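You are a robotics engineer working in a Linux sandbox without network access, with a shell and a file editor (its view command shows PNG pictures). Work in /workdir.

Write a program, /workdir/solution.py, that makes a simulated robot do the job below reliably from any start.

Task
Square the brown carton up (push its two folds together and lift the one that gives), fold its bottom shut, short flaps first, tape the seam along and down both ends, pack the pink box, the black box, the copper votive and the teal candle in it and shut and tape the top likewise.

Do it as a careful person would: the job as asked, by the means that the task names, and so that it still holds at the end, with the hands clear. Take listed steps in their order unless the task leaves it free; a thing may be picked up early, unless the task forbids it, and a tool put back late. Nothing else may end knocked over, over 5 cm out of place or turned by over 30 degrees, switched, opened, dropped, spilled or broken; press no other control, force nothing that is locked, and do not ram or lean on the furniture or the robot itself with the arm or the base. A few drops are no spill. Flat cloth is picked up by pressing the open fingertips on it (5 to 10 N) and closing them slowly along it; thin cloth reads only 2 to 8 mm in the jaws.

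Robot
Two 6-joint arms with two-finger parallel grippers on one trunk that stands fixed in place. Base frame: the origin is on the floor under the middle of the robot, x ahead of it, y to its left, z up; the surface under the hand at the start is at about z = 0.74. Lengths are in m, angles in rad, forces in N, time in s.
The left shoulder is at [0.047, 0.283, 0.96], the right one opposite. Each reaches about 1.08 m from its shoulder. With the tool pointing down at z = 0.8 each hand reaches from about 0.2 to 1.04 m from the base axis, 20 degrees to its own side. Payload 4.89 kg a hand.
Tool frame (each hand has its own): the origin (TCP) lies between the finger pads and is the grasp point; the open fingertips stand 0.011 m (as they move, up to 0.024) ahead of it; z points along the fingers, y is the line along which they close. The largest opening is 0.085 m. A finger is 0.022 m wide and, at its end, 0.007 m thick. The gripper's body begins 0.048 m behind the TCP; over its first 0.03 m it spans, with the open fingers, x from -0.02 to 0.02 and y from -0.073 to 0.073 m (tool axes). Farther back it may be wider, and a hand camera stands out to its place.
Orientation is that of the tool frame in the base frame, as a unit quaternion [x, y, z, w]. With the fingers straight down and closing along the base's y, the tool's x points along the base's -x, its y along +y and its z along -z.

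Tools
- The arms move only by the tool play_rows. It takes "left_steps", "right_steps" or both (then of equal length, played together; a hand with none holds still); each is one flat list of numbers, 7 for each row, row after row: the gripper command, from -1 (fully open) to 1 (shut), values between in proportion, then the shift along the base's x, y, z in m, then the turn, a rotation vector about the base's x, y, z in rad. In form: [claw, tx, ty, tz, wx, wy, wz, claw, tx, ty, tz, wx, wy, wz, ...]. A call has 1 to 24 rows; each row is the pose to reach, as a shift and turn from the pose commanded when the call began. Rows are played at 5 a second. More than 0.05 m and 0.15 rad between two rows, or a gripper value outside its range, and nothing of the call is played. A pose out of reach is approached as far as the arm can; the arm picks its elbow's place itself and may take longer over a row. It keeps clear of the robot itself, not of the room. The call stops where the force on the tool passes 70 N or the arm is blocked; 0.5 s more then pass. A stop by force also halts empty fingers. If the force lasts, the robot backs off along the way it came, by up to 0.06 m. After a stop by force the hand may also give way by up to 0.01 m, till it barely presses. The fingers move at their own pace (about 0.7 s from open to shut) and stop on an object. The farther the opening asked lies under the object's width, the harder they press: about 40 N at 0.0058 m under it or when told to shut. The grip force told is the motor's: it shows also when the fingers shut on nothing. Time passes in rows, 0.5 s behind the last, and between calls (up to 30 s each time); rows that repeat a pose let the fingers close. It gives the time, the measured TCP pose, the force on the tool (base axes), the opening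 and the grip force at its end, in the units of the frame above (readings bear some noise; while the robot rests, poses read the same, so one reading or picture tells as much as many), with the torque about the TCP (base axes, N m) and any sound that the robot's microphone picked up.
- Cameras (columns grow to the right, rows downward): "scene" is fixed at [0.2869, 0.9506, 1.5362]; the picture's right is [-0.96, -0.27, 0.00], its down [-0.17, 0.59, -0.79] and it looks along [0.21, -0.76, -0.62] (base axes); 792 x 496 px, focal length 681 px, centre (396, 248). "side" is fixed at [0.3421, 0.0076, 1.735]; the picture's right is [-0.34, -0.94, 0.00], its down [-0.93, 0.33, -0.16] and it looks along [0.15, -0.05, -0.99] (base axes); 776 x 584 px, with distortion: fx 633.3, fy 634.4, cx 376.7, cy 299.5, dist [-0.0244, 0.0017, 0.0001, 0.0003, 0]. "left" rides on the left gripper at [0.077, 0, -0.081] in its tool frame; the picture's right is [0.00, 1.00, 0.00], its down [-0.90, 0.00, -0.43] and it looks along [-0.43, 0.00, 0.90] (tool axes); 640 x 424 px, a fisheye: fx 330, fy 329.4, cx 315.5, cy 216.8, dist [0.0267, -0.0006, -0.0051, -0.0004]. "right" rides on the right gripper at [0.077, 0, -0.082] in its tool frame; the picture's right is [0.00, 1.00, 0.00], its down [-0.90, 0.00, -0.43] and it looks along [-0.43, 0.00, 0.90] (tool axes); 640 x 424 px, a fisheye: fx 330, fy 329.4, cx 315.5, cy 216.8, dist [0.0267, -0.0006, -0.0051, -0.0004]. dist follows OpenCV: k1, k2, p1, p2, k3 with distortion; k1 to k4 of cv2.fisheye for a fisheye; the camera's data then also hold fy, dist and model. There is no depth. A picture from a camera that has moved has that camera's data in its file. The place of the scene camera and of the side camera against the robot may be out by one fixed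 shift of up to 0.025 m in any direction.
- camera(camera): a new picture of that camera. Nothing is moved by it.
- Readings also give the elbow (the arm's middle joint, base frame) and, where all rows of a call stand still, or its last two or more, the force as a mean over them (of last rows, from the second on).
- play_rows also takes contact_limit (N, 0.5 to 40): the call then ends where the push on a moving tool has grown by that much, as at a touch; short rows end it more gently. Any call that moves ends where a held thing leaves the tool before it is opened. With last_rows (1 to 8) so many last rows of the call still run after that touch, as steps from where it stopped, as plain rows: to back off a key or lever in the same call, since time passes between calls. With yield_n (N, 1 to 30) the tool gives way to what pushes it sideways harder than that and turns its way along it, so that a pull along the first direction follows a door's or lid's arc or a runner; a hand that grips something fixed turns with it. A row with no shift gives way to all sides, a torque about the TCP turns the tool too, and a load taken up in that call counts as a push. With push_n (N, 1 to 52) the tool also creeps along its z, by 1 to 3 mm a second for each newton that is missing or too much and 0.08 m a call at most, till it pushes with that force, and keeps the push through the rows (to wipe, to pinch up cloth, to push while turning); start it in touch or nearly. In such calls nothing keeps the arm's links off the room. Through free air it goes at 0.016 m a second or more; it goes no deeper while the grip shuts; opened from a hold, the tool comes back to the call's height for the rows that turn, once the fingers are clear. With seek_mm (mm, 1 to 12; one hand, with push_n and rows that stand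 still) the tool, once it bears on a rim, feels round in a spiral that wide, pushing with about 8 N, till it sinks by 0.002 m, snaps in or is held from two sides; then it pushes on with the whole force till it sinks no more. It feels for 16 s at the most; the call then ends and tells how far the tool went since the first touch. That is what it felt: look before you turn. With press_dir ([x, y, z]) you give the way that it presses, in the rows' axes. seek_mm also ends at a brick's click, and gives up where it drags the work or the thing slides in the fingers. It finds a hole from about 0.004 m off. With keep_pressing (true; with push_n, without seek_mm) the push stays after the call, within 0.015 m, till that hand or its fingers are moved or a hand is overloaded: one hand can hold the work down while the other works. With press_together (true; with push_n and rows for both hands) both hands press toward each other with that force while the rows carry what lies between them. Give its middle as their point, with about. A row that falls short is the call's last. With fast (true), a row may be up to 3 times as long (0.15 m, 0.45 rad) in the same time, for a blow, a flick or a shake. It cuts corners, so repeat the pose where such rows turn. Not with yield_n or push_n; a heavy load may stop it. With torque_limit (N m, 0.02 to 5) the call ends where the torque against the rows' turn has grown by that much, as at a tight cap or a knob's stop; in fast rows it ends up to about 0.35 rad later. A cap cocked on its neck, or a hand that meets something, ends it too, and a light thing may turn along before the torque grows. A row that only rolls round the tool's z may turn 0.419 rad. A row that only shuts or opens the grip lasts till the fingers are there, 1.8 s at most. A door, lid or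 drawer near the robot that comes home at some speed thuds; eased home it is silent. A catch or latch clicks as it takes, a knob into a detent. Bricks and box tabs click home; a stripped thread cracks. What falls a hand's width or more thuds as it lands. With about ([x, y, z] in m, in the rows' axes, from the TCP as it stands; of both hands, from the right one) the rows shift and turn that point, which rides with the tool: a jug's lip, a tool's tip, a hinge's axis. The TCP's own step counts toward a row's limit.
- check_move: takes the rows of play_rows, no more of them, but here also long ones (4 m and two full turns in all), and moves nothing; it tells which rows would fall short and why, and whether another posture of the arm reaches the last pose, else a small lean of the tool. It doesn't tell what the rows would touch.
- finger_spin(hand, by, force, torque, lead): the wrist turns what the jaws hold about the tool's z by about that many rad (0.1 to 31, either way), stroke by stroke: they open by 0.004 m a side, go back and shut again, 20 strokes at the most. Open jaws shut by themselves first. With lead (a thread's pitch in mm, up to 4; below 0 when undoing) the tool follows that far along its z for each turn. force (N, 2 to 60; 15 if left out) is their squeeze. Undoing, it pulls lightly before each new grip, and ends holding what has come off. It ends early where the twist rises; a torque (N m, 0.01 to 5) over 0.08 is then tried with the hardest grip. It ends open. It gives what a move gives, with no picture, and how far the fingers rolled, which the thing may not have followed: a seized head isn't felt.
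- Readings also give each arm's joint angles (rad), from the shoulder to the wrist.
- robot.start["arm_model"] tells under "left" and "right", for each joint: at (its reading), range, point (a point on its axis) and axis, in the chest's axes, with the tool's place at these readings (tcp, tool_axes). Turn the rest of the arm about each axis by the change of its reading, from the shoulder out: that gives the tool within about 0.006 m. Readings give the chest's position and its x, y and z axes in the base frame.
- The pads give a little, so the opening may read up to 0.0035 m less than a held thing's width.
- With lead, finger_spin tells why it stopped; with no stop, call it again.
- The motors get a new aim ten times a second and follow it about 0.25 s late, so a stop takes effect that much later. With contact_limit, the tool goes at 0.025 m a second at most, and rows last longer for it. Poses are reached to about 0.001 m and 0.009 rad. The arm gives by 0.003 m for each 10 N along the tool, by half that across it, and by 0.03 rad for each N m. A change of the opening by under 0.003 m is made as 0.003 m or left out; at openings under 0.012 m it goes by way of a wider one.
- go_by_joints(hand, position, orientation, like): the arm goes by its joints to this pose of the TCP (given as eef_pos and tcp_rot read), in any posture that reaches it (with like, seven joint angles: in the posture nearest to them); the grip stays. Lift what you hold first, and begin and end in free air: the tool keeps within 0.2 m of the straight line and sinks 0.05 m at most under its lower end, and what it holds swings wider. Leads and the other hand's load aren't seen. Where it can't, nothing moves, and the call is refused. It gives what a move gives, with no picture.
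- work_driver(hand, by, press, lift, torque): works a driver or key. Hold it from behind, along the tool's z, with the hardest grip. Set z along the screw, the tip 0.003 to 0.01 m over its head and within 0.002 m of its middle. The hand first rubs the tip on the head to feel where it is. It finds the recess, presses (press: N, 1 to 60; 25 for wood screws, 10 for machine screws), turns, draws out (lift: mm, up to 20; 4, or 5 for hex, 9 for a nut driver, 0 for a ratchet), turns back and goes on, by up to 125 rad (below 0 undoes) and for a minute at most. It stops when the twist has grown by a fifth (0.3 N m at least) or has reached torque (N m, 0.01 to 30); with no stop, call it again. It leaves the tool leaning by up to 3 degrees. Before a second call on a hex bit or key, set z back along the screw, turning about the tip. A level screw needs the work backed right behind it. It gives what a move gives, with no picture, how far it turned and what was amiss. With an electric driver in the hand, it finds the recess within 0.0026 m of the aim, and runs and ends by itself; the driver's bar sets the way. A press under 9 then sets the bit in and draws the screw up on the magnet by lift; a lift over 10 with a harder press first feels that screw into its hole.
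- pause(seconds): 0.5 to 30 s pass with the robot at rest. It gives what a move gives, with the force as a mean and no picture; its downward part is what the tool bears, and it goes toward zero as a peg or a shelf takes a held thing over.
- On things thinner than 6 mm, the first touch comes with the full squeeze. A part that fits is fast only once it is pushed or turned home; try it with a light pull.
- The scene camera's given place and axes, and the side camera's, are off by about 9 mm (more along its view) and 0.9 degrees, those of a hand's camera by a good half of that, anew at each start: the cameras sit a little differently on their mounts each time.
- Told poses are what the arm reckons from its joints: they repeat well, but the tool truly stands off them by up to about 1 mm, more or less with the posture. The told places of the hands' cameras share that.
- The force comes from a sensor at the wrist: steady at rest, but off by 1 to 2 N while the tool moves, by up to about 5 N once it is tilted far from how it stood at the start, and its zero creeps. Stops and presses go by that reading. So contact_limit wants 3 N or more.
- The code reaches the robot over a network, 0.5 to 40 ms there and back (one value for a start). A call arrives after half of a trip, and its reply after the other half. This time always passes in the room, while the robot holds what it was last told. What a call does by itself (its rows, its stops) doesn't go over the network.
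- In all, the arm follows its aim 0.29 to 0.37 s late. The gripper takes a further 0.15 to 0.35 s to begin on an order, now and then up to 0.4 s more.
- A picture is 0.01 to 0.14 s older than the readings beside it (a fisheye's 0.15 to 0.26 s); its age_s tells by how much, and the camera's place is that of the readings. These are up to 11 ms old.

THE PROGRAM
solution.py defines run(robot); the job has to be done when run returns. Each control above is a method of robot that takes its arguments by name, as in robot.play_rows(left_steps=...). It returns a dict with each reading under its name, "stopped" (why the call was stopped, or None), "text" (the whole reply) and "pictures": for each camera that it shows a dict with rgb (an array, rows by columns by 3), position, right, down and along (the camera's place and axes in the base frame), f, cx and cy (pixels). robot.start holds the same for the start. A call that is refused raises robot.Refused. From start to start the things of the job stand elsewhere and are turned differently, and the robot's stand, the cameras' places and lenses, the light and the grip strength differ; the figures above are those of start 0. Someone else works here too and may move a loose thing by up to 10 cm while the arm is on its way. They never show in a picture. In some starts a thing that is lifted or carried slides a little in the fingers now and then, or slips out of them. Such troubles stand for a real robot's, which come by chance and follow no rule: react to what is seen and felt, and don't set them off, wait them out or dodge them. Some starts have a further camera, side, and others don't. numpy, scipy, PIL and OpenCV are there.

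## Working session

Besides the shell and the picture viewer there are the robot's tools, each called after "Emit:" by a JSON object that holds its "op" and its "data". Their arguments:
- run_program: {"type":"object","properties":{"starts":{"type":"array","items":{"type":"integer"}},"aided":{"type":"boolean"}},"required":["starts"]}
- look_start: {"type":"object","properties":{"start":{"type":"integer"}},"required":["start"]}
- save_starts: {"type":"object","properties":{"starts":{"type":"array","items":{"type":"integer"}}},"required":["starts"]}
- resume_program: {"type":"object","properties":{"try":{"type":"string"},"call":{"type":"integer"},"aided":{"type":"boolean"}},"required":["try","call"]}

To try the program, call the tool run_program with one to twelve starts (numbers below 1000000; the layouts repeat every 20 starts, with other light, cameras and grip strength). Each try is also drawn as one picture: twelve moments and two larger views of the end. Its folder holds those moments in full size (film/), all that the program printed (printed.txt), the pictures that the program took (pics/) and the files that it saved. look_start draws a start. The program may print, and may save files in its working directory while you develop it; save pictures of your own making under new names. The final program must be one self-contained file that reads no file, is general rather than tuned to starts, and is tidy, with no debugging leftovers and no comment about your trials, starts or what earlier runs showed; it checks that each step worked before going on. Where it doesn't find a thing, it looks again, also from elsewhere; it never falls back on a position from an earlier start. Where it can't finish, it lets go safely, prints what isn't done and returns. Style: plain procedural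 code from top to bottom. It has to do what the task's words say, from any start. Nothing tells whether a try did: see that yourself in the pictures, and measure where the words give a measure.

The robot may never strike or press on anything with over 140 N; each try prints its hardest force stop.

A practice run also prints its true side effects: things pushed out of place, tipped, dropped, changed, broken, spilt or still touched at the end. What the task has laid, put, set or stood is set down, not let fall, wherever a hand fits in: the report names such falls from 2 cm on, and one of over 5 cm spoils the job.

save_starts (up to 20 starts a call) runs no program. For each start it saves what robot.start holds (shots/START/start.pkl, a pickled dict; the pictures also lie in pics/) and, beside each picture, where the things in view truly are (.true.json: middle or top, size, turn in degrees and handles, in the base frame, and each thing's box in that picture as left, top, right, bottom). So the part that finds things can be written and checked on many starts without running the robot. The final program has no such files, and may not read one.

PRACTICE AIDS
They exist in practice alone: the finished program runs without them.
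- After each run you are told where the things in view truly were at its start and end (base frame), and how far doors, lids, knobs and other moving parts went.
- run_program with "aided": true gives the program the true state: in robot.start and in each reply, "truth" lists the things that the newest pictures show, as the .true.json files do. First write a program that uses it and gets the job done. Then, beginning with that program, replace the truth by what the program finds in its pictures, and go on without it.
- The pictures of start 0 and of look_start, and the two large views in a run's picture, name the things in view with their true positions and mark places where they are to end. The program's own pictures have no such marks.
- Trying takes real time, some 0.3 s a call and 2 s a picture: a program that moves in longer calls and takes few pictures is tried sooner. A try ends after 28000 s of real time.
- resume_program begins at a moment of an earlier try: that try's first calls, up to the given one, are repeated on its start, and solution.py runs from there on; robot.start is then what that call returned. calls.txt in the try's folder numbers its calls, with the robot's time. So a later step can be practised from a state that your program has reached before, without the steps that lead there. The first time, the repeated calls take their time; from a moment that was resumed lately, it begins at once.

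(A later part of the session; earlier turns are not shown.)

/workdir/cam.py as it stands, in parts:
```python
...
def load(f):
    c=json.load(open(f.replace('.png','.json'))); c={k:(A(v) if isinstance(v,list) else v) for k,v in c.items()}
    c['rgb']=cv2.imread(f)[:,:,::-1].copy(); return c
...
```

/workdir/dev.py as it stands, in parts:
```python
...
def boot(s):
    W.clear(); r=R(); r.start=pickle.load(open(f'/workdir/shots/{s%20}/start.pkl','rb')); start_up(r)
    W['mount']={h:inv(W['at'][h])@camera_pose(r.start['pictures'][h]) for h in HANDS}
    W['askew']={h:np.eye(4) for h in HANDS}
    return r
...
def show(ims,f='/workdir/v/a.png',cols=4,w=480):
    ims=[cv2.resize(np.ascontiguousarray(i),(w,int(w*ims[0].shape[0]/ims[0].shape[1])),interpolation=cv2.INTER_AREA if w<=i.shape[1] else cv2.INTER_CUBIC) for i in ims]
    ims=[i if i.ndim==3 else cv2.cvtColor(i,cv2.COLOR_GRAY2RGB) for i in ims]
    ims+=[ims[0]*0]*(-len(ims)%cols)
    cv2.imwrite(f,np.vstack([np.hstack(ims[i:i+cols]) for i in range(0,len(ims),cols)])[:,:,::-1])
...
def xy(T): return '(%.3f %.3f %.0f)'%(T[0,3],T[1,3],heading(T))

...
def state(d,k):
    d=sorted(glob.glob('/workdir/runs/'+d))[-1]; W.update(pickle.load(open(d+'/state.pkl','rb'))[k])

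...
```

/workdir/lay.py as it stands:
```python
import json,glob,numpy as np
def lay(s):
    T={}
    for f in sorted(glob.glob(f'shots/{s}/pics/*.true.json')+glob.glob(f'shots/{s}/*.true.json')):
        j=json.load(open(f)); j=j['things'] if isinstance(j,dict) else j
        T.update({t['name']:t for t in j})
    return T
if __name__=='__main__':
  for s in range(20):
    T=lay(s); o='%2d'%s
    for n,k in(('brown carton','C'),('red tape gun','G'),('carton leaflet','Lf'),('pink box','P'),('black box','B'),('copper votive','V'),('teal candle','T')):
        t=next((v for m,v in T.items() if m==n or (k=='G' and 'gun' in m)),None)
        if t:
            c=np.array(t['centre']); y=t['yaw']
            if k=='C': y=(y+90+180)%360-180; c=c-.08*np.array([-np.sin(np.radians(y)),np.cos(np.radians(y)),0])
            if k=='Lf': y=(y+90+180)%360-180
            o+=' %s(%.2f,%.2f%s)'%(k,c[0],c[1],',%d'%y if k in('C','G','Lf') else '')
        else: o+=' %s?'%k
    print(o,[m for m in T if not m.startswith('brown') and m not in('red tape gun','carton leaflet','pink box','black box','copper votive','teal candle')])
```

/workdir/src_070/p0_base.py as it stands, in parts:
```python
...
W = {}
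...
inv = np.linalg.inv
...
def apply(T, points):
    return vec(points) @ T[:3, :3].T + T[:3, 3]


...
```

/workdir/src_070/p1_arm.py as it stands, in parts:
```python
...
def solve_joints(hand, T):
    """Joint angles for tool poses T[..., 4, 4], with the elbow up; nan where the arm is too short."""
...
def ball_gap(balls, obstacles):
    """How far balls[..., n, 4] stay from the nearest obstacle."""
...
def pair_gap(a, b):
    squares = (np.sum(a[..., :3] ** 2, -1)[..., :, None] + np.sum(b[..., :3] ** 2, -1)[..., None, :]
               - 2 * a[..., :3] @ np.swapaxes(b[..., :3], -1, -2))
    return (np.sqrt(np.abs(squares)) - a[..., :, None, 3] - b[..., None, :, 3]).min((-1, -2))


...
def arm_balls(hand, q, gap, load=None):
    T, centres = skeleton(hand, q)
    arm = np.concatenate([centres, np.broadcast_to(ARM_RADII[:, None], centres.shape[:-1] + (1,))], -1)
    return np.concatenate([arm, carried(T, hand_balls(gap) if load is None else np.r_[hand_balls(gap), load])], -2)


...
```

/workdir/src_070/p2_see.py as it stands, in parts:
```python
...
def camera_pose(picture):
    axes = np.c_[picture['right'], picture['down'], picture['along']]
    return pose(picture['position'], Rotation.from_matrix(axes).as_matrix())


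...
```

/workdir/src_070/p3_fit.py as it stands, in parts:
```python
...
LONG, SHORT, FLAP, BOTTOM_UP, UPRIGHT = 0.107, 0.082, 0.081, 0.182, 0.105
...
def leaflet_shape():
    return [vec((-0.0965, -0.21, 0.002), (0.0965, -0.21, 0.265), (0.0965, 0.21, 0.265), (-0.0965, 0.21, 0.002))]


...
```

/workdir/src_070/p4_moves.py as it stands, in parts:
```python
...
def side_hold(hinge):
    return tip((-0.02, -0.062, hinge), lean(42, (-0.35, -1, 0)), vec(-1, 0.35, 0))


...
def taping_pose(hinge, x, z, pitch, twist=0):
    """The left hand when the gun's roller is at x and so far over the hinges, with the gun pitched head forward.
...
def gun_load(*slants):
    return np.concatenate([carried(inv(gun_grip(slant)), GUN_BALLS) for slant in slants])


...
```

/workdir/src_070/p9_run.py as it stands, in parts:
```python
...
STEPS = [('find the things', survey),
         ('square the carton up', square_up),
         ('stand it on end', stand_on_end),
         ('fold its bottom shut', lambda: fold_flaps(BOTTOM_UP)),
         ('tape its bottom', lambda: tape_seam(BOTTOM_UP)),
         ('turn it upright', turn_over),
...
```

```bash
cd /workdir && awk '$1>=185' runs/071_start418/log.txt | cut -c1-230 | head -60
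```

```text
 186.0    . l[474, 401, 874] F[0.2, 0.3, -0.3] o60 r[545, 10, 944] F[-2.9, -0.9, 12.0] o61g2 
 186.0   pic 17 left TRUE [0.468, 0.08, 0.872] -168.0 90 bbf=90 bw=92 fbf=90 ftf=3 lbf=89 ltf=0 lw=87 rbf=89 rw=87
 186.0 gun [  0.552   0.403 -12.472] 0.878 0.869
 186.0 doubted []
 187.4    . l[479, 400, 810] F[0.6, 0.7, -0.7] o60 r[545, 10, 944] F[-2.8, -0.1, 11.9] o61g3 
 189.9    . l[498, 396, 769] F[0.6, 0.4, -1.0] o60 r[545, 10, 944] F[-2.7, -0.5, 12.4] o61g3 
 191.9    . l[498, 396, 769] F[0.8, 1.0, -0.9] o22g10 r[545, 10, 944] F[-2.7, -0.6, 12.0] o61g3 
 193.4    . l[498, 396, 787] F[1.1, 0.2, -2.9] o22g10 r[545, 10, 944] F[-2.8, -0.5, 12.5] o61g3 
 195.2    . l[497, 396, 787] F[1.0, 0.8, -3.4] o22g33 r[545, 10, 944] F[-2.6, -0.7, 12.5] o61g3 
 197.7    . l[498, 396, 939] F[1.0, 1.2, -4.5] o22g33 r[545, 10, 944] F[-2.4, -0.8, 12.7] o61g3 
 201.2    . l[461, 241, 1006] F[-0.3, -1.9, -0.2] o0 r[545, 10, 947] F[-1.0, -1.3, 6.3] o61g3 stopped in row 13 (left hand): the held thing left the tool; the commanded pose is now the measured one
 203.6    . l[505, 251, 1091] F[-0.5, -0.8, -0.6] o0 r[545, 11, 947] F[-0.6, -1.3, 6.2] o61g3 
 205.8    . l[504, 251, 1090] F[-0.4, -0.9, 0.1] o60 r[545, 11, 947] F[-1.1, -1.3, 6.1] o61g3 
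 207.3    . l[496, 278, 1179] F[-0.7, -1.5, 0.0] o60 r[545, 11, 947] F[-0.7, -1.2, 6.3] o61g3 
 212.0    . l[435, 314, 959] F[0.5, -0.2, 0.2] o60 r[545, 11, 947] F[-0.9, -1.1, 6.1] o61g2 
 212.0   pic 18 left TRUE [0.468, 0.081, 0.871] -168.0 90 bbf=86 bw=92 fbf=86 ftf=3 lbf=89 ltf=0 lw=87 rbf=89 rw=87
 214.5    . l[501, 322, 960] F[0.0, -0.2, 0.2] o60 r[545, 11, 948] F[-0.7, -0.9, 6.5] o61g2 
 214.5   pic 19 left TRUE [0.468, 0.081, 0.871] -168.0 90 bbf=86 btf=0 bw=92 fbf=86 ftf=3 lbf=89 ltf=0 lw=87 rbf=89 rw=87
 214.5 gun [ 0.396  0.23  -8.25 ] 0.39 0.246
 217.3    . l[508, 479, 959] F[0.3, 0.7, 0.3] o60 r[545, 11, 948] F[-0.8, -0.9, 6.6] o61g3 
 217.3   pic 20 left TRUE [0.468, 0.081, 0.871] -168.0 90 bbf=86 btf=0 bw=92 fbf=86 ftf=3 lbf=89 ltf=0 lw=87 rbf=89 rw=87
 219.8    . l[576, 487, 959] F[0.6, 0.2, 0.0] o60 r[545, 11, 948] F[-0.5, -0.5, 6.8] o61g2 
 219.8   pic 21 left TRUE [0.468, 0.081, 0.871] -168.0 90 bbf=86 btf=0 bw=92 fbf=86 ftf=3 lbf=89 ltf=0 lw=87 rbf=89 rw=87
 219.8 gun [   0.439    0.276 -125.467] 0.334 0.141
 224.5    . l[361, 238, 1012] F[0.8, 0.6, -0.4] o60 r[545, 11, 948] F[-0.6, -1.3, 6.8] o61g3 
 224.5   pic 22 left TRUE [0.468, 0.081, 0.871] -168.0 90 bbf=86 btf=0 bw=92 fbf=86 ftf=3 lbf=89 ltf=0 lw=87 rbf=89 rw=87
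 227.0    . l[396, 321, 1011] F[0.8, 0.4, -0.4] o60 r[545, 11, 948] F[-0.6, -1.0, 6.8] o61g3 
 227.0   pic 23 left TRUE [0.468, 0.081, 0.871] -168.0 90 bbf=86 btf=0 bw=92 fbf=86 ftf=3 lbf=89 ltf=0 lw=87 rbf=89 rw=87
 227.0 gun [   0.368    0.223 -177.851] 0.326 0.159
 229.8    . l[434, 403, 1011] F[0.4, -0.1, 0.4] o60 r[545, 11, 948] F[-0.8, -0.9, 6.5] o61g3 
 229.8   pic 24 left TRUE [0.468, 0.081, 0.871] -168.0 90 bbf=86 btf=0 bw=92 fbf=86 ftf=3 lbf=89 ltf=0 lw=87 rbf=89 rw=87
 232.3    . l[468, 486, 1011] F[0.3, 1.0, 0.0] o60 r[545, 11, 948] F[-1.0, -0.7, 6.9] o61 
 232.3   pic 25 left TRUE [0.468, 0.081, 0.871] -168.0 90 bbf=86 btf=0 bw=92 fbf=86 ftf=3 lbf=89 ltf=0 lw=87 rbf=89 rw=87
 232.3 gun [   0.441    0.287 -126.668] 0.372 0.216
 234.9    . l[356, 310, 1054] F[0.6, 1.1, -0.1] o60 r[545, 11, 948] F[-0.7, -0.8, 6.8] o61g3 
 234.9   pic 26 left TRUE [0.468, 0.081, 0.871] -168.0 90 bbf=86 btf=0 bw=92 fbf=86 ftf=3 lbf=89 ltf=0 lw=87 rbf=89 rw=87
 237.5    . l[443, 375, 1055] F[0.9, 0.5, -0.2] o60 r[545, 11, 948] F[-0.9, -0.8, 6.5] o61g3 
 237.5   pic 27 left TRUE [0.468, 0.081, 0.871] -168.0 90 bbf=86 btf=0 bw=92 fbf=86 ftf=3 lbf=89 ltf=0 lw=87 rbf=89 rw=87
 237.5 gun [   0.37     0.225 -180.007] 0.364 0.154
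 241.4    . l[414, 440, 1055] F[0.7, 0.8, 0.0] o60 r[545, 11, 948] F[-0.7, -0.9, 6.9] o61g2 
 241.4   pic 28 left TRUE [0.468, 0.081, 0.871] -168.0 90 bbf=86 btf=0 bw=92 fbf=86 ftf=3 lbf=89 ltf=0 lw=87 rbf=89 rw=87
 244.4    . l[515, 540, 1054] F[0.4, 0.0, -0.2] o60 r[545, 11, 948] F[-0.5, -0.6, 6.8] o61g3 
 244.4   pic 29 left TRUE [0.468, 0.081, 0.871] -168.0 90 bbf=86 btf=0 bw=92 fbf=86 ftf=3 lbf=89 ltf=0 lw=87 rbf=89 rw=87
 244.4 gun [0.393 0.254 2.962] 0.336 0.224
 247.3    . l[480, 431, 1142] F[0.6, 0.6, 0.4] o60 r[545, 11, 948] F[-0.6, -0.5, 6.8] o61g2 
 247.3   pic 30 left TRUE [0.468, 0.081, 0.871] -168.0 90 bbf=86 btf=0 bw=92 fbf=86 ftf=3 lbf=89 ltf=0 lw=87 rbf=89 rw=87
 249.8    . l[616, 374, 1141] F[0.4, 0.3, -0.4] o60 r[545, 11, 948] F[-0.6, -0.7, 6.3] o61g3 
 249.8   pic 31 left TRUE [0.468, 0.081, 0.871] -168.0 90 bbf=86 btf=0 bw=92 fbf=86 ftf=3 lbf=89 ltf=0 lw=87 rbf=89 rw=87
 249.8 gun [0.386 0.255 3.878] 0.327 0.222
 253.3    . l[552, 595, 1142] F[0.5, 0.1, -0.2] o60 r[545, 11, 948] F[-0.6, -1.1, 7.3] o61g3 
 253.3   pic 32 left TRUE [0.468, 0.081, 0.871] -168.0 90 bbf=86 btf=0 bw=92 fbf=86 ftf=3 lbf=89 ltf=0 lw=87 rbf=89 rw=87
 255.9    . l[688, 539, 1141] F[-0.2, 0.4, 0.0] o60 r[545, 11, 948] F[-1.0, -0.4, 6.6] o61g2 
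 255.9   pic 33 left TRUE [0.468, 0.081, 0.871] -168.0 90 bbf=86 btf=0 bw=92 fbf=86 ftf=3 lbf=89 ltf=0 lw=87 rbf=89 rw=87
 255.9 gun [ 0.318  0.206 57.741] 0.348 0.268
 255.9 Traceback (most recent call last):
  File "solution.py", line 2150, in run
    step()
    ~~~~^^
  File "solution.py", line 2189, in <lambda>
    STEPS[4] = ('tape its bottom', lambda: checked(BOTTOM_UP))
```

```bash
cd /workdir && cat > pv.py <<'E'
"""pv.py RUN i j k ...: show program pictures by index"""
exec(open('/workdir/dev.py').read())
ims=[]
for a in sys.argv[1:]:
    if not a.lstrip('-').isdigit():
        D=sorted(glob.glob('runs/'+a))[-1]; P=pickle.load(open(D+'/views.pkl','rb')); fs=[f for f in sorted(glob.glob(D+'/pics/*.png')) if '/000_' not in f][-len(P):]
    else: ims.append(cv2.resize(cv2.imread(fs[int(a)])[:,:,::-1],(640,424)))
show(ims,cols=3 if len(ims)!=4 else 2,w=600)
E
python3 pv.py 071_start416 13 15 21 071_start418 18 22 -1; ./lg 071_start416 0 1 -q | cut -c1-160 | grep -v " pic " | head -30; sed -n 1,192p src/p5_find.py
```

```text
 0.0 ===== 0 find the things
 16.6 flat [0.328 0.068 2.299] 0.644 0.92
 16.6 table [ 0.197 -0.33 -0.009] 0.234 0.357
 16.6 leaflet [0.712 0.168 6.874] 0.358 0.542
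 16.6 gun [0.411 0.379 9.628] 0.749 0.915
 16.6 pink box [ 0.376 -0.141 0.955] 0.547 0.927
 16.6 black box [ 0.62 -0.201 115.712] 0.516 0.964
 16.6 copper votive [ 0.275 -0.183 19.604] 0.777 0.841
 16.6 teal candle [ 0.409 -0.25 0.453] 0.593 0.931
 16.6 ===== 1 square the carton up
 16.6 station (0.420 -0.020 0.740 | 16.0) 32 place (0.388 0.048 0.740 | -5.7) ['pink box']
 16.6 parking pink box (0.315 -0.275 0.740 | -30.0)
 16.6 grasp pink box (0.376 -0.141 0.740 | -179.0) [0.001 0. 0.053] 0.021
 40.2 pink box [ 0.376 -0.141 1.215] 0.871 0.976
 40.2 black box [ 0.587 -0.177 -2.797] 0.536 0.428
 40.2 copper votive [ 0.274 -0.179 -0.905] 0.727 0.787
 40.2 teal candle [ 0.383 -0.216 -1.477] 0.521 0.486
 40.2 doubted []
 58.3 l[501,550,1220] F0,0,0 o85 r[317,-275,802] F-1,0,-2 o48g6 @ 3 (right hand): TOUCH
 58.3 set down 0.009
 67.5 flat [0.329 0.067 1.856] 0.712 0.818
 67.5 pink box [ 0.231 -0.141 24.73 ] 0.013 0.314
 67.5 black box [ 0.568 -0.139 137.36 ] 0.572 0.495
 67.5 copper votive [ 0.253 -0.12 5.734] 0.198 0.214
 67.5 teal candle [ 0.36 -0.194 -0.277] 0.61 0.702
 67.5 doubted []
 80.8 flat [ 0.386 0.048 -5.385] 0.761 0.917
 80.8 pink box [ 0.333 -0.258 81.54 ] 0.312 0.35
 80.8 black box [ 0.581 -0.187 113.462] 0.602 0.212
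 80.8 copper votive [ 0.266 -0.149 1.408] 0.389 0.392
# ---------------------------------------------------------------- finding the things

# For each hand's camera: where it is, the spot of the table that it looks at, and the side of its picture's foot.
SURVEY = [(((0.38, 0.35, 1.3), (0.62, 0.35), 0), ((0.32, -0.18, 1.3), (0.55, -0.15), 0)),
          (((0.55, 0.24, 1.26), (0.6, -0.1), -75), ((0.5, -0.25, 1.36), (0.6, -0.42), -70)),
          (((0.55, 0.42, 1.28), (0.65, 0.55), 70), ((0.55, -0.14, 1.26), (0.6, 0.18), 75)),
          (((0.56, 0.25, 1.23), (0.56, 0.2), 0), ((0.54, -0.14, 1.23), (0.54, -0.12), 0))]

# name: tone, shape, the faces to search by, step, yaws, inset, and the least score and share of outline that will do
SOUGHT = {
    'flat': ('card', flat_shape, [rectangle(-0.131, 0.131, -0.183, 0.183, 0.008)], 0.02, range(-88, 89, 8), 0.015, 0.45, 0.6),
    'table': ('grey', table_shape, table_shape(), 0.02, range(-60, 31, 5), 0.02, 0.15, 0.25),
    'leaflet': ('paper', leaflet_shape, leaflet_shape(), 0.02, range(-66, 37, 6), 0.012, 0.1, 0.3),
    'gun': ('red', gun_shape, gun_shape()[:2], 0.012, range(-180, 180, 10), 0.009, 0.35, 0.55),
}


def table_places(step, near=None):
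    """Places to search: all over the table, or round a pose."""
    places = grid(0.6, 0.1, 0.6, 0.7, step) if near is None else grid(*near[:2, 3], 0.13, 0.13, step)
    if 'table' not in W['things']:
        return places
    local = apply(inv(W['things']['table']), places)
    return places[(local[:, :2] > 0).all(1) & (local[:, :2] < (0.62, 1.1)).all(1)]


def find(name, views, near=None):
    """The pose of a thing in these views, sought everywhere or round near; None if it is not to be seen."""
    if name in GOODS:
        return find_good(name, views, near)
    kind, shape, faces, step, yaws, inset, least_score, least_share = SOUGHT[name]
    places = table_places(step, near)
    if name == 'table':
        places = grid(0.32, -0.25, 0.28, 0.26, step)
        views = cover(views, [apply(W['things']['flat'], rectangle(-0.15, 0.15, -0.2, 0.2, 0.005))])
    guess, score = search(faces, kind, views, places, yaws, inset)
    values, share = fit(shape, kind, views, guess)
    trace(name, values, score, share)
    return flat_pose(*values) if score > least_score and share > least_share else None


def find_good(name, views, near, merit=0):
    """A good is sought by its colour, and then fitted by its edges; the two together must do better than merit."""
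    kind, length, _, _ = GOODS[name]
    faces = good_shape(name)
    places = table_places(0.01, near)
    places = places[norm(places - W['base']['right'], axis=1) < 0.97]
    if 'leaflet' in W['things']:
        views = cover(views, [apply(W['things']['leaflet'], face) for face in leaflet_shape()])
    spots = np.c_[places + 0.005 * Z, np.full(len(places), 0.01)][:, None]
    places = places[ball_gap(spots, [W['blocks'][other] for other in ('carton', 'gun', 'leaflet') if other in W['blocks']]) > 0]
    best = None
    for _ in range(3):
        guess, score = search(faces[:1], kind, views, places, range(0, 180, 15) if length else [0], 0.009)
        yaws = guess[2] + np.arange(-24, 25, 6) if length else [0]
        start, _ = search(faces[:1], 'any', views, grid(*guess[:2], 0.024, 0.024, 0.004), yaws, 0.003)
        values, share = fit(lambda: faces, 'any', views, start, reaches=(3, 3))
        trace(name, values, score, share)
        if share > 0.65 and score > 0.12 and share + score > merit:
            best, merit = flat_pose(values[0], values[1], values[2] if length else 0), share + score
        if merit > 1.2 or score < 0.12:
            break
        places = places[norm(places[:, :2] - guess[:2], axis=1) > 0.03]
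    return best


# state: the carton's own frame in its frame on the table, its upper hinges' height, its upper flaps' bend and how sure that is
STATES = {
    'lying': (LYING, BOTTOM_UP, 0, 3),
    'sleeve': (np.eye(4), BOTTOM_UP, 0, 8),
    'bottom shut': (np.eye(4), BOTTOM_UP, 90, 0.5),
    'bottom sprung': (np.eye(4), BOTTOM_UP, 45, 2),
    'on end': (TUMBLES[1], BOTTOM_UP, 90, 0.5),
    'open': (np.eye(4), UPRIGHT, 0, 8),
    'splayed': (np.eye(4), UPRIGHT, -22, 8),
    'top shut': (np.eye(4), UPRIGHT, 90, 0.5),
    'top sprung': (np.eye(4), UPRIGHT, 45, 2),
}


def carton_faces(state, shear, *bends):
    return [apply(STATES[state][0], face) for face in carton_shape(STATES[state][1], shear, *bends)]


def find_carton(views, state, shear):
    """The score and the share of the carton's outline that is seen if it is in this state, and its x, y, yaw, shear and bends."""
    near = W['things']['carton']
    usual, trust = [shear] + [STATES[state][2]] * 4, [5] + [STATES[state][3]] * 4
    guess, score = search(carton_faces(state, *usual), 'card', views, grid(*near[:2, 3], 0.144, 0.144, 0.012),
                          heading(near) + np.arange(-48, 49, 6), 0.01, near)
    values, share = fit(lambda *own: carton_faces(state, *own), 'card', views, (*guess, *usual), trust, (14, 10, 6, 3, 3))
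    trace(state, values, score, share)
    return score, share, values, state


def place_carton(state, T, *own):
    own = own or [0] + [STATES[state][2]] * 4
    W['things']['carton'], W['shear'], W['bends'] = T, own[0], vec(own[1:])
    W['blocks']['carton'] = hull(T, np.concatenate(carton_faces(state, *own)))


def vantage(hand, target, distance, swing=0, other=None):
    """A pose with room from which the hand's camera looks down at the target, from its own side if it can.

    The other hand is at the poses other meanwhile, if they are given."""
    wanted = SIDE[hand] * (125 + swing)
    options = sorted(itertools.product(range(0, 360, 15), (50, 60, 70, 80), (1, 1.2)),
                     key=lambda o: abs(wrap(o[0] - wanted)) + 1.5 * abs(o[1] - 58) + 100 * o[2])
    poses = vec([viewpoint(hand, target + scale * distance * vec(cos(around) * cos(high), sin(around) * cos(high), sin(high)),
                           target, -vec(cos(around), sin(around), 0)) for around, high, scale in options])
    q = {hand: solve_joints(hand, poses)[:, None]}
    if other is not None:
        second = HANDS[hand == 'left']
        q[second] = solve_joints(second, np.reshape(other, (1, -1, 4, 4)))
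    free = room(q, obstacles(), dict.fromkeys(HANDS, WIDE), W['load'], only=hand).min(1)
    if free.max() < 0:
        raise Stuck('no place to look from')
    return poses[np.argmax(free >= min(0.04, free.max()))]


def inspect(target, distance, swing, hands):
    """Two pictures of a spot: one from each hand, or from two places of one hand."""
    views = []
    for aside in (0, -55)[:3 - len(hands)]:
        poses = {hand: W['aim'][hand] for hand in HANDS if hand not in hands}
        for hand in hands:
            poses[hand] = vantage(hand, target, distance, swing + aside, poses.get(HANDS[hand == 'left']))
        travel(**{hand: poses[hand] for hand in hands})
        views += [look(hand) for hand in hands]
    return views


def see_carton(*states, hands=HANDS):
    """Look at the carton, from elsewhere if need be; note where it is and return which of these states it is in.

    The first state is the one expected, which wins a near tie."""
    middle = apply(W['things']['carton'], 0.1 * Z)
    for distance, swing, least in ((0.42, 0, 0.6), (0.5, 35, 0.55), (0.55, -30, 0.48)):
        views = inspect(middle, distance, swing, hands)
        fits = [find_carton(views, state, shear) for state in states for shear in ((5, 22, 40) if state == 'lying' else (0,))]
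        _, share, values, state = max(fits, key=lambda found: found[0] + found[1] + 0.08 * (found[3] == states[0]))
        if share > least:
            place_carton(state, flat_pose(*values[:3]), *values[3:])
            return state
    return None


def hands_for(name):
    return ['right'] if name in GOODS else ['left'] if name == 'gun' else HANDS


def find_again(name, *spots):
    """Look for a thing that may have moved: round these spots or its last place, then from farther off and everywhere."""
    spots += (W['things'][name],)
    for distance, swing, close in ((0.34, 0, True), (0.4, 60, True), (0.45, 30, False), (0.55, -30, False)):
        for spot in spots:
            found = find(name, inspect(vec(*spot[:2, 3], TABLE), distance, swing, hands_for(name)), spot if close else None)
            if found is not None:
                return place_thing(name, found)
    raise Stuck('the %s is not to be found' % ('carton' if name == 'flat' else name))


def same_place(a, b, slack=1):
    return norm(a[:3, 3] - b[:3, 3]) < 0.01 * slack and abs(wrap(heading(a) - heading(b), 180)) < 8 * slack


def still_there(name):
    """Take a last look at a thing, and at the goods round it, from where the hands hover; in doubt look from elsewhere.

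    Notes where they are, and returns whether none of them has moved."""
    last, hovering = dict(W['things']), {hand: W['aim'][hand] for hand in hands_for(name)}
    views = [look(hand) for hand in hovering]
    found = find(name, views, last[name])
    if found is not None and same_place(found, last[name]):
        place_thing(name, found)
        doubted = []
    else:
        doubted = [name]
    for other in GOODS:
        if other != name and other in W['blocks'] and 'right' in hovering:
            found = find_good(other, views, last[other], 1.4)
            if found is not None and not same_place(found, last[other], 2):
                doubted.append(other)
    trace('doubted', doubted)
    for other in doubted:
        find_again(other)
    unmoved = all(same_place(W['things'][other], last[other]) for other in doubted)
    if doubted and unmoved:
        travel(**hovering)
    return unmoved
```

View /workdir/v/a.png

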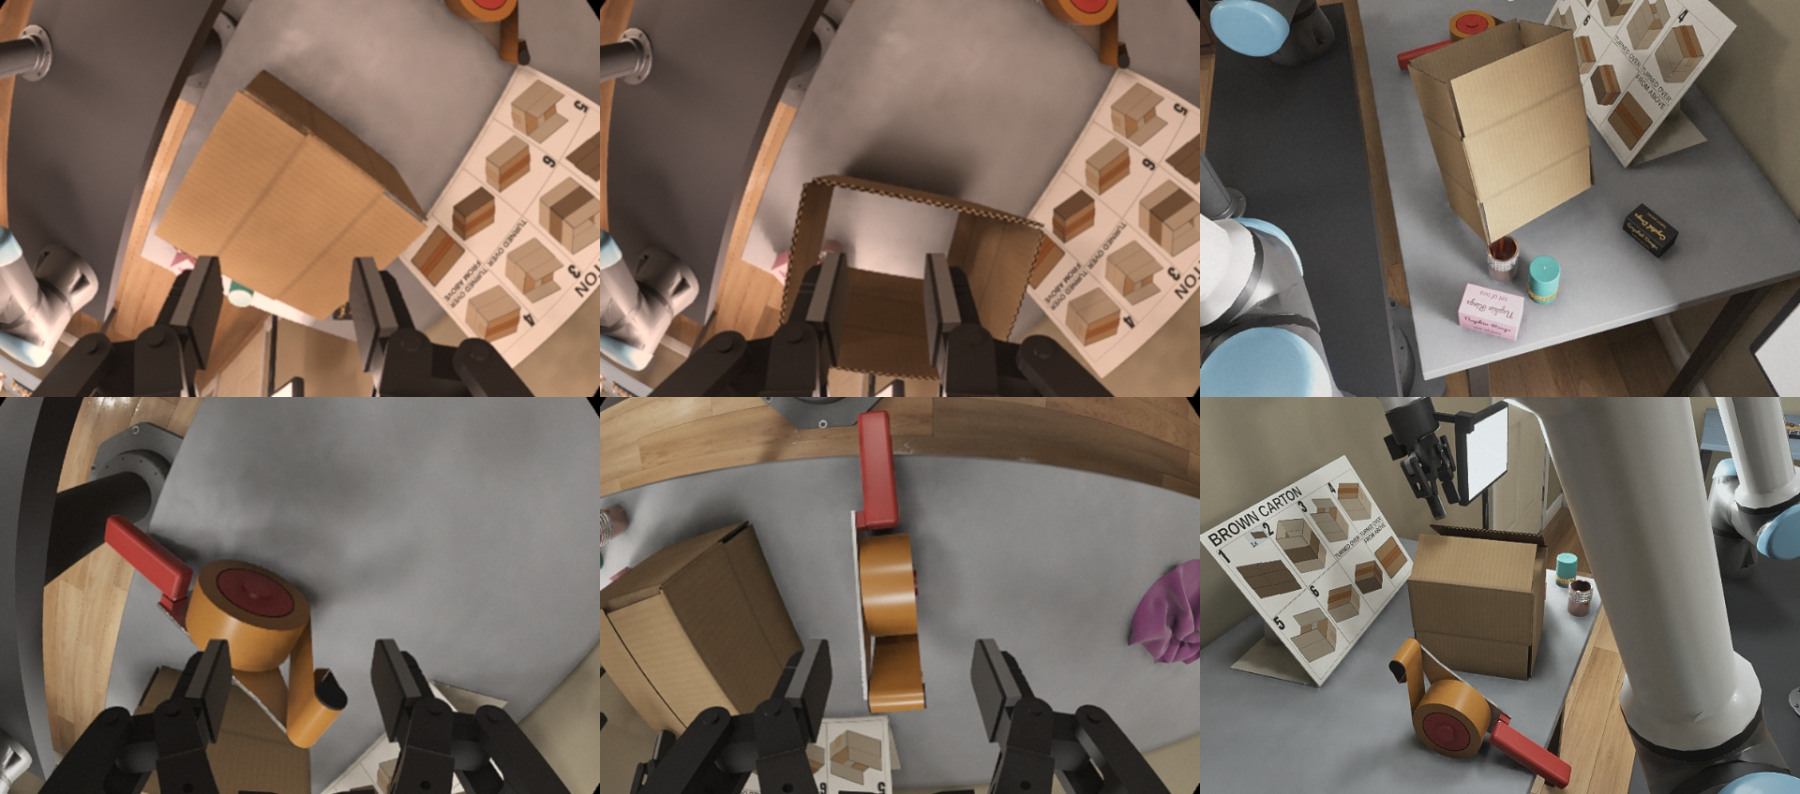

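```bash
cd /workdir && python3 - <<'E'
import pickle,glob
P=pickle.load(open('runs/071_start416/views.pkl','rb'))
last=None
for i,p in enumerate(P):
    c=p['truth'].get('copper votive'); print(i,p['hand'],p['t'],c and c['centre'])
E
./lg 071_start416 1 1 | cut -c1-150 | sed -n 22,62p
```

```text
0 left 4.0 [0.273, -0.183, 0.771]
1 right 4.0 [0.273, -0.183, 0.771]
2 left 7.5 [0.273, -0.183, 0.771]
3 right 7.5 [0.273, -0.183, 0.771]
4 left 12.9 [0.273, -0.183, 0.771]
5 right 12.9 [0.273, -0.183, 0.771]
6 left 16.6 [0.273, -0.183, 0.771]
7 right 16.6 [0.273, -0.183, 0.771]
8 right 40.2 [0.273, -0.183, 0.771]
9 left 67.5 [0.273, -0.183, 0.771]
10 right 67.5 [0.273, -0.183, 0.771]
11 left 80.8 [0.273, -0.183, 0.771]
12 right 80.8 [0.273, -0.183, 0.771]
13 left 114.0 [0.273, -0.183, 0.771]
14 right 114.0 [0.273, -0.183, 0.771]
15 left 145.7 [0.356, -0.196, 0.771]
16 right 145.7 [0.356, -0.196, 0.771]
17 left 150.4 [0.356, -0.196, 0.771]
18 right 150.4 [0.356, -0.196, 0.771]
19 left 156.2 [0.356, -0.196, 0.771]
20 right 156.2 [0.356, -0.196, 0.771]
21 scene 156.2 [0.356, -0.196, 0.771]
22 scene 165.8 [0.356, -0.196, 0.771]
67.5 pic 9 left [0.325,0.148,0.742] -88.0 0 lw=2
67.5 pic 10 right
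 67.5 flat [0.329 0.067 1.856] 0.712 0.818
 67.5 pink box [ 0.231 -0.141 24.73 ] 0.013 0.314
 67.5 black box [ 0.568 -0.139 137.36 ] 0.572 0.495
 67.5 copper votive [ 0.253 -0.12 5.734] 0.198 0.214
 67.5 teal candle [ 0.36 -0.194 -0.277] 0.61 0.702
 67.5 doubted []
 69.8 l[325,171,794] F0,1,0 o0 r[333,-36,793] F0,1,-1 o0
 71.5 l[326,171,775] F-2,1,6 o0 r[333,-36,776] F-2,-1,9 o0
 72.8 
 75.7 l[397,152,775] F-3,1,6 o0 r[377,-55,776] F-4,1,9 o0
 77.1 l[398,152,834] F-1,0,0 o0 r[378,-56,833] F0,0,-1 o0
 80.8 l[408,249,823] F0,0,1 o50 r[368,-154,828] F1,0,-1 o50
80.8 pic 11 left [0.393,0.128,0.742] -95.0 0 lw=2
80.8 pic 12 right
 80.8 flat [ 0.386 0.048 -5.385] 0.761 0.917
 80.8 pink box [ 0.333 -0.258 81.54 ] 0.312 0.35
 80.8 black box [ 0.581 -0.187 113.462] 0.602 0.212
 80.8 copper votive [ 0.266 -0.149 1.408] 0.389 0.392
 80.8 teal candle [ 0.374 -0.184 3.081] 0.207 0.286
 80.8 doubted []
 83.3 l[405,250,763] F0,0,0 o50 r[368,-155,769] F0,0,0 o50
 85.1 l[405,244,764] F3,28,1 o50 r[368,-148,769] F-2,-28,3 o50
 87.0 l[405,240,764] F2,29,-1 o50 r[368,-148,801] F-3,-27,4 o50
 92.7 l[391,95,765] F1,8,-2 o50 r[371,-123,920] F-2,-3,26 o54g8
 95.5 l[402,212,914] F-1,0,0 o50 r[372,-122,920] F-1,3,25 o53g8
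 98.6 r[381,-18,883] F1,-1,0 o50 @ 11 (right hand): the held thing left the tool
 103.5 r[381,-11,878] F-1,-6,16 o52g4
 104.7 r[378,-38,897] F0,2,2 o50 @ 4 (right hand): the held thing left the tool
 106.3 r[372,-99,933] F0,1,-1 o50
 107.6 l[404,223,984] F-1,0,-1 o50 r[371,-110,1003] F0,-1,-1 o50
 114.0 l[316,99,1129] F0,0,0 o50 r[317,-122,1128] F1,0,-1 o50
114.0 pic 13 left [0.376,-0.007,0.742] -96.0 0 lw=88
114.0 pic 14 right
 114.0 lying [ 0.377 -0.009 -5.765 1.327 0.779 0.081 0.899 -0.5 ] 0.585 0.794
 114.0 lying [ 0.377 -0.009 -5.771 1.405 0.692 0.068 0.879 -0.536] 0.406 0.82
 114.0 lying [ 0.379 0.014 -5.476 13.867 9.525 0.028 -2.726 -2.205] 0.288 0.578
```

```bash
cd /workdir && cat > tp <<'E'
#!/bin/bash
# tp RUN: compact taping summary
for d in runs/$1; do echo "== $d"; grep -v "^ *[0-9.]* *\. " $d/log.txt | grep -E "=====  *[49]|wall|tape|near,|gun off|handle|LAID" | grep -v " pic \|File\|Stuck\|STEPS\|tape_seam" | sed 's/  */ /g; s/\[[-0-9.]*, [-0-9.]*, [-0-9.]*\]//g; s/gun off /G/; s/tape heard/H/; s/near, top, beyond, far/N/; s/ twist / tw/; s/ lean / le/; s/^ *[0-9.]* //; s/True/T/g; s/False/F/g; s/\([0-9]\.[0-9]\)[0-9][0-9] \([0-9]*\)$/\1 \2/' | awk '{printf "%s; ", $0} /LAID|=====/{print ""}'; echo; done
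E
chmod +x tp; ./tp 071_start310 | cut -c1-700; ./lg 071_start311 9 9 | tail -32 | cut -c1-200
```

```text
== runs/071_start310
===== 4 tape its bottom; 
G[ 0. -1. 2.] tw1.5 le-0.7 ; G[ 4. -1. -7.] tw-12.7 le-0.2 ; handle 0.004 0.155; G[ 1. -1. 1.] tw1.0 le-0.8 ; G[ 4. -1. -8.] tw-12.8 le-0.1 ; handle 0.004 0.151; G[ 1. -1. 1.] tw1.1 le-0.7 ; G[ 4. -1. -8.] tw-13.2 le-0.4 ; handle 0.004 0.159; G[ 2. -1. 1.] tw1.2 le-0.9 ; G[ 5. -1. -8.] tw-13.1 le0.0 ; handle 0.004 0.15; G[ 5. -0. -8.] tw-13.2 le0.1 ; G[ 3. -1. 2.] tw0.8 le-0.4 ; G[ 6. -0. -7.] tw-11.3 le0.2 ; handle 0.008 0.237; G[ 4. -0. 2.] tw0.8 le-0.5 ; G[ 6. -0. -7.] tw-11.7 le0.2 ; handle 0.008 0.174; G[ 4. -1. 2.] tw0.6 le-0.5 ; G[ 7. -0. -7.] tw-12.4 le0.2 ; handle 0.008 0.177; G[ 4. -1. 1.] tw0.4 le-1.1 ; G[ 7. -0. -7.] tw-11.9 le0.0 ; handle 0.008 0.175; G[ 7. 0. -7.] tw-12.3 le0.7
G[18. -0. -8.] tw-11.3 le0.0 ; 
 828.6 Traceback (most recent call last):
 File "solution.py",line 2150,in run
 step()
 File "solution.py",line 2190,in <lambda>
 STEPS[9] = ('tape its top',lambda: checked(UPRIGHT))
 File "solution.py",line 2183,in checked
 tape_seam(hinge)
 File "solution.py",line 1981,in tape_seam
 whole = ready_gun(hinge) and lay_tape(hinge)
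 File "solution.py",line 2212,in lay_tape
 r = _lay2(hinge)
 File "solution.py",line 2196,in lay_tape
 r = _lay(hinge)
 File "solution.py",line 1953,in lay_tape
 roll((far,top - 0.064,-50,twist),step=0.002)
 File "solution.py",line 1897,in roll
 must(move(left=[frame @ taping_pose(hinge,*point) for point in points],step=step,hold=2),'taping')
 File "solution.py",line 189,in must
 raise Stuck('%s: %s' % (doing,stop))
<run_path>.Stuck: taping: @ 5 (left hand): the arm was blocked (hand on something outside)
 G [ 7. -10. 6.] 3.6 -9.3  >> [0.459,0.078,0.792] 0.0 90 bbf=90 btf=90 ftf=90 lbf=89 ltf=89 lw=87 rbf=89 rtf=89
 831.1 l[762,-4,1056] F0,2,-7 o22g24 the left wrist leant on something,up to 13 N | heard: snap | hardest press of base,trunk or arm so far: 83 N | 
 835.4 l[646,314,1110] F0,0,-5 o22g24 hardest press of base,trunk or arm so far: 83 N | 
 838.5 l[422,525,937] F-1,-1,-3 o22g24 hardest press of base,trunk or arm so far: 83 N |  G [ 9. 0. -9.] -12.9 0.4 
838.5 pic 56 left
 838.5 slide 0.012
 842.0 l[422,526,795] F-2,0,-2 o22g24 hardest press of base,trunk or arm so far: 83 N | 
 844.0 l[422,525,771] F-1,-1,0 o22g24 r[440,-83,865] F2,3,1 o0 hardest press of base,trunk or arm so far: 83 N | @ 1 (left hand): TOUCH
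 846.9 l[422,525,771] F-2,-1,1 o61 hardest press of base,trunk or arm so far: 83 N | 
 848.4 l[411,523,870] F-2,-1,0 o61 hardest press of base,trunk or arm so far: 83 N | 
 852.3 r[440,-83,945] F1,3,-1 o0 hardest press of base,trunk or arm so far: 83 N | 
 856.2 l[411,523,950] F-1,-1,0 o61 hardest press of base,trunk or arm so far: 83 N |  >> [0.459,0.078,0.792] 0.0 90 bbf=90 btf=90 ftf=90 lbf=89 ltf=89 lw=87 rtf=89
```

```bash
cd /workdir && grep -n "leant\|blocked" runs/071_start311/log.txt | cut -c1-420 | head -3; ./lg 071_start311 9 9 | grep -B22 "Traceback" | cut -c1-150; cat > t_af.py <<'E'
exec(open('/workdir/dev.py').read())
P=pickle.load(open('runs/071_start311/views.pkl','rb')); boot(311); state('071_start311',9)
F=W['things']['carton']; print(xy(F),xy(W['things']['leaflet']),list(W['blocks']), P[-1]['truth']['carton leaflet'])
for z,tw in ((-.056,0),(-.03,-11),(-.04,-11),(-.056,-11)):
    T=F@taping_pose(UPRIGHT,.121,z,-50,tw); q=solve_joints('left',T); b=arm_balls('left',q,.022,gun_load(25))
    for n in ('leaflet',): 
        g=[ball_gap(b[k:k+1],[W['blocks'][n]]) for k in range(len(b))]; print(z,tw,n,np.argmin(g),np.min(g),b[np.argmin(g)],T[:3,3])
E
python3 t_af.py
```

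```text
494: 827.2    . l[714, -4, 974] F[1.5, 1.5, -5.8] o26g25 r[439, -83, 865] F[5.7, 4.3, 11.4] o0 the left wrist leant on something, up to 68 N | heard: rip | hardest press of base, trunk or arm so far: 68 N
497: 828.6    . l[717, -3, 973] F[0.9, 1.5, -6.2] o26g25 r[440, -83, 865] F[-1.1, 2.1, 4.2] o0 the left wrist leant on something, up to 83 N | hardest press of base, trunk or arm so far: 83 N | stops so far: 1 | stopped in row 5 (left hand): the arm was blocked (hand on something outside); the commanded pose is now the meas
523:<run_path>.Stuck: taping: stopped in row 5 (left hand): the arm was blocked (hand on something outside); the commanded pose is now the measured one
 801.1 l[560,-5,1053] F0,1,3 o22g25 heard: rip,rip
 804.0 l[623,-5,1034] F-1,1,2 o22g25 
 806.9 l[682,-5,1003] F0,1,-1 o22g25 heard: rip
 808.2 l[682,-5,1002] F2,1,4 o22g25 
 810.9 l[725,-5,999] F0,2,-6 o22g24 heard: rip
 810.9 tape heard 6 0 True
 812.2 l[725,-5,990] F1,2,-6 o22g24 
 813.5 l[722,-5,990] F0,2,-6 o22g24 
 814.8 l[718,-5,990] F0,1,-6 o22g25 
 816.1 l[715,-5,990] F1,2,-6 o22g24 
 817.4 l[712,-4,990] F3,1,-6 o22g25 
 818.9 l[713,-5,980] F4,2,-6 o22g25 heard: rip
 820.1 
 821.5 l[713,-4,980] F6,1,-6 o24g25 
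 822.8 
 824.0 
 825.3 l[714,-4,981] F6,1,-6 o26g24 
 825.3 wall 0.12 11 5.399 1
 827.2 l[714,-4,974] F2,2,-6 o26g25 r[439,-83,865] F6,4,11 o0 the left wrist leant on something,up to 68 N | heard: rip | hardest press of base,trunk 
 827.2 wall 0.12 11 0.9 2
 827.2 tape heard 2 0 True
 828.6 l[717,-3,973] F1,2,-6 o26g25 r[440,-83,865] F-1,2,4 o0 the left wrist leant on something,up to 83 N | hardest press of base,trunk or arm so far
 828.6 Traceback (most recent call last):Traceback (most recent call last):
  File "/workdir/t_af.py", line 3, in <module>
    F=W['things']['carton']; print(xy(F),xy(W['things']['leaflet']),list(W['blocks']), P[-1]['truth']['carton leaflet'])
                                                                                       ~~~~~~~~~~~~~~^^^^^^^^^^^^^^^^^^
KeyError: 'carton leaflet'
```

```bash
cd /workdir && sed -i "s/, P\[-1\]\['truth'\]\['carton leaflet'\]//" t_af.py && cat >> t_af.py <<'E'
T=F@taping_pose(UPRIGHT,.12,-.034,-50,-11); q={'left':solve_joints('left',T),'right':solve_joints('right',F@side_hold(UPRIGHT))}
b=arm_balls('left',q['left'],.022); print(np.degrees(q['left'])); print(b[14:28])
print(pair_gap(b,arm_balls('right',q['right'],0)))
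print([ (p['t'],[k for k in p['truth'] if 'carton' not in k or 'leaf' in k]) for p in P[:8]])
E
python3 t_af.py | cut -c1-400; ls runs/071_start311/film | head -20; python3 pv.py 071_start311 -5 -4 -3 -1
```

```text
(0.464 -0.006 0) (0.792 0.200 8) ['bench', 'mast', 'head', 'carton', 'lamp beside it', 'wall behind it', 'its far end', 'leaflet', 'gun']
-0.056 0 leaflet 20 0.019810678683623295 [0.7972 0.2324 1.0094 0.046 ] [ 0.7128 -0.0051  0.9383]
-0.03 -11 leaflet 20 0.015028561378620728 [0.8093 0.2324 1.018  0.046 ] [ 0.7128 -0.0051  0.9643]
-0.04 -11 leaflet 20 0.009245011378620716 [0.8093 0.2324 1.008  0.046 ] [ 0.7128 -0.0051  0.9543]
-0.056 -11 leaflet 20 -8.668621379284702e-06 [0.8093 0.2324 0.992  0.046 ] [ 0.7128 -0.0051  0.9383]
[ 5.4796 51.0735 59.3008 56.5673 20.3022 97.786 ]
[[0.702  0.3514 1.1101 0.044 ]
 [0.7542 0.3464 1.0906 0.044 ]
 [0.7568 0.3732 1.0906 0.046 ]
 [0.7492 0.2936 1.0906 0.046 ]
 [0.7304 0.2211 1.1067 0.046 ]
 [0.7656 0.2177 1.0583 0.046 ]
 [0.8083 0.2324 1.014  0.046 ]
 [0.7899 0.1871 1.0037 0.043 ]
 [0.7714 0.1418 0.9935 0.043 ]
 [0.7431 0.0719 0.9777 0.034 ]
 [0.756  0.1037 0.9849 0.04  ]
 [0.7251 0.1036 0.9677 0.027 ]
 [0.807  0.0512 1.0131 0.027 ]
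 [0.7872 0.0738 1.0022 0.024 ]]
0.24759749220110072
[(3.7, ['pink box', 'black box', 'copper votive', 'teal candle', 'video lamp switch']), (3.7, ['pink box', 'black box', 'copper votive', 'teal candle', 'video lamp switch']), (7.1, ['pink box', 'black box', 'copper votive', 'teal candle', 'carton leaflet']), (7.1, ['pink box', 'black box', 'copper votive', 'teal candle', 'video lamp switch', 'carton leaflet']), (12.6, ['pink box', 'black box', 'co
00_0s.png
01_57s.png
02_88s.png
03_137s.png
04_175s.png
05_222s.png
06_278s.png
07_348s.png
08_428s.png
09_605s.png
10_752s.png
11_856s.png
```

View /workdir/v/a.png

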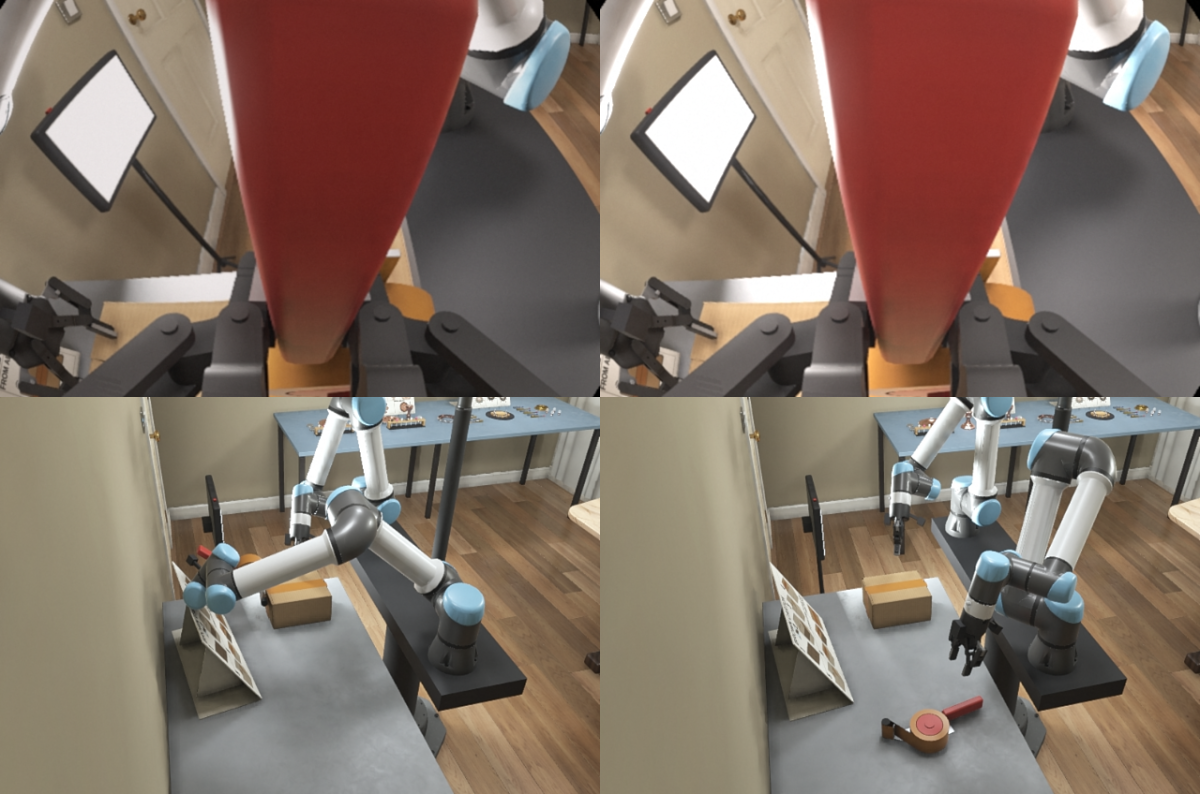

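```bash
cd /workdir && grep -n "def place_thing" -A28 src/p3_fit.py; cat > t_ag.py <<'E'
exec(open('/workdir/dev.py').read())
D='runs/071_start311'; P=pickle.load(open(D+'/views.pkl','rb')); fs=[f for f in sorted(glob.glob(D+'/pics/*.png')) if '/000_' not in f][-len(P):]
boot(311); state('071_start311',9)
p=P[-3]; im=cv2.resize(cv2.imread(fs[-3])[:,:,::-1].copy(),None,fx=5,fy=5,interpolation=cv2.INTER_CUBIC)
C=camera_pose(p)
def pr(x): l=apply(inv(C),x); return (l[...,:2]/l[...,2:]*p['f']+(p['cx'],p['cy'])+.0)*5+2, p['f']/l[...,2]*5
b=arm_balls('left',solve_joints('left',p['at']['left']),.022)
raw=im.copy()
for x in b[9:28]:
    u,s=pr(x[:3]); cv2.circle(im,tuple(u.astype(int)),int(s*x[3]),(0,255,0),1)
u,_=pr(apply(W['things']['leaflet'],leaflet_shape()[0])); cv2.polylines(im,[u.astype(np.int32)],True,(255,0,0),2)
c=pr(b[20,:3])[0].astype(int); sl=np.s_[c[1]-330:c[1]+620,max(c[0]-380,0):c[0]+520]
show([raw[sl],im[sl]],cols=2,w=800); print(C[:3,3],[t for q in P[:8] for n,t in q['truth'].items() if 'leaf' in n][0])
E
python3 t_ag.py
```

```text
233:def place_thing(name, T):
234-    """Note where a thing is, and the room that it takes."""
235-    if name in GOODS and not GOODS[name][1]:
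236-        T = pose(T[:3, 3])
237-    W['things'][name] = T
238-    if name in GOODS:
239-        top = good_shape(name)[0] if GOODS[name][1] else disc(0, 0, GOODS[name][2] * 0.53, GOODS[name][3])[::3]
240-        W['blocks'][name] = hull(T, np.r_[top, top * (1, 1, 0)])
241-    elif name == 'gun':
242-        rim = (-0.155, -0.031), (-0.155, -0.005), (0.02, 0.066), (0.06, 0.066), (0.1, 0.03), (0.158, -0.04), (0.15, -0.067)
243-        W['blocks'][name] = hull(T, [(x, y, z) for x, y in rim for z in (0, 0.058)])
244-    elif name == 'leaflet':
245-        W['blocks'][name] = hull(T, np.r_[rectangle(-0.1, 0.1, -0.212, 0.212, 0), rectangle(0.09, 0.1, -0.212, 0.212, 0.268)])
246-    elif name == 'table':
247-        W['blocks']['lamp beside it'] = block(T @ shift(0.455, -0.28, -0.7), (0.065, 0.365, 1.015))
248-        W['blocks']['wall behind it'] = block(T @ shift(0.735, 0.3, -0.7), (0.2, 2, 2))
249-        W['blocks']['its far end'] = hull(T, np.r_[rectangle(0, 0.6, 0.86, 1.7, 0), rectangle(0, 0.6, 1.15, 1.7, 0.35)])
250-    elif name == 'flat':
251-        W['blocks']['carton'] = block(T, (0.263, 0.372, 0.013))
252-
253-
[0.7984 1.5083 1.8843] {'name': 'carton leaflet', 'centre': [0.79, 0.198, 0.873], 'size': [0.42, 0.193, 0.265], 'yaw': -81.0, 'tilt': 0, 'foot_top_z': [0.74, 1.005]}
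```

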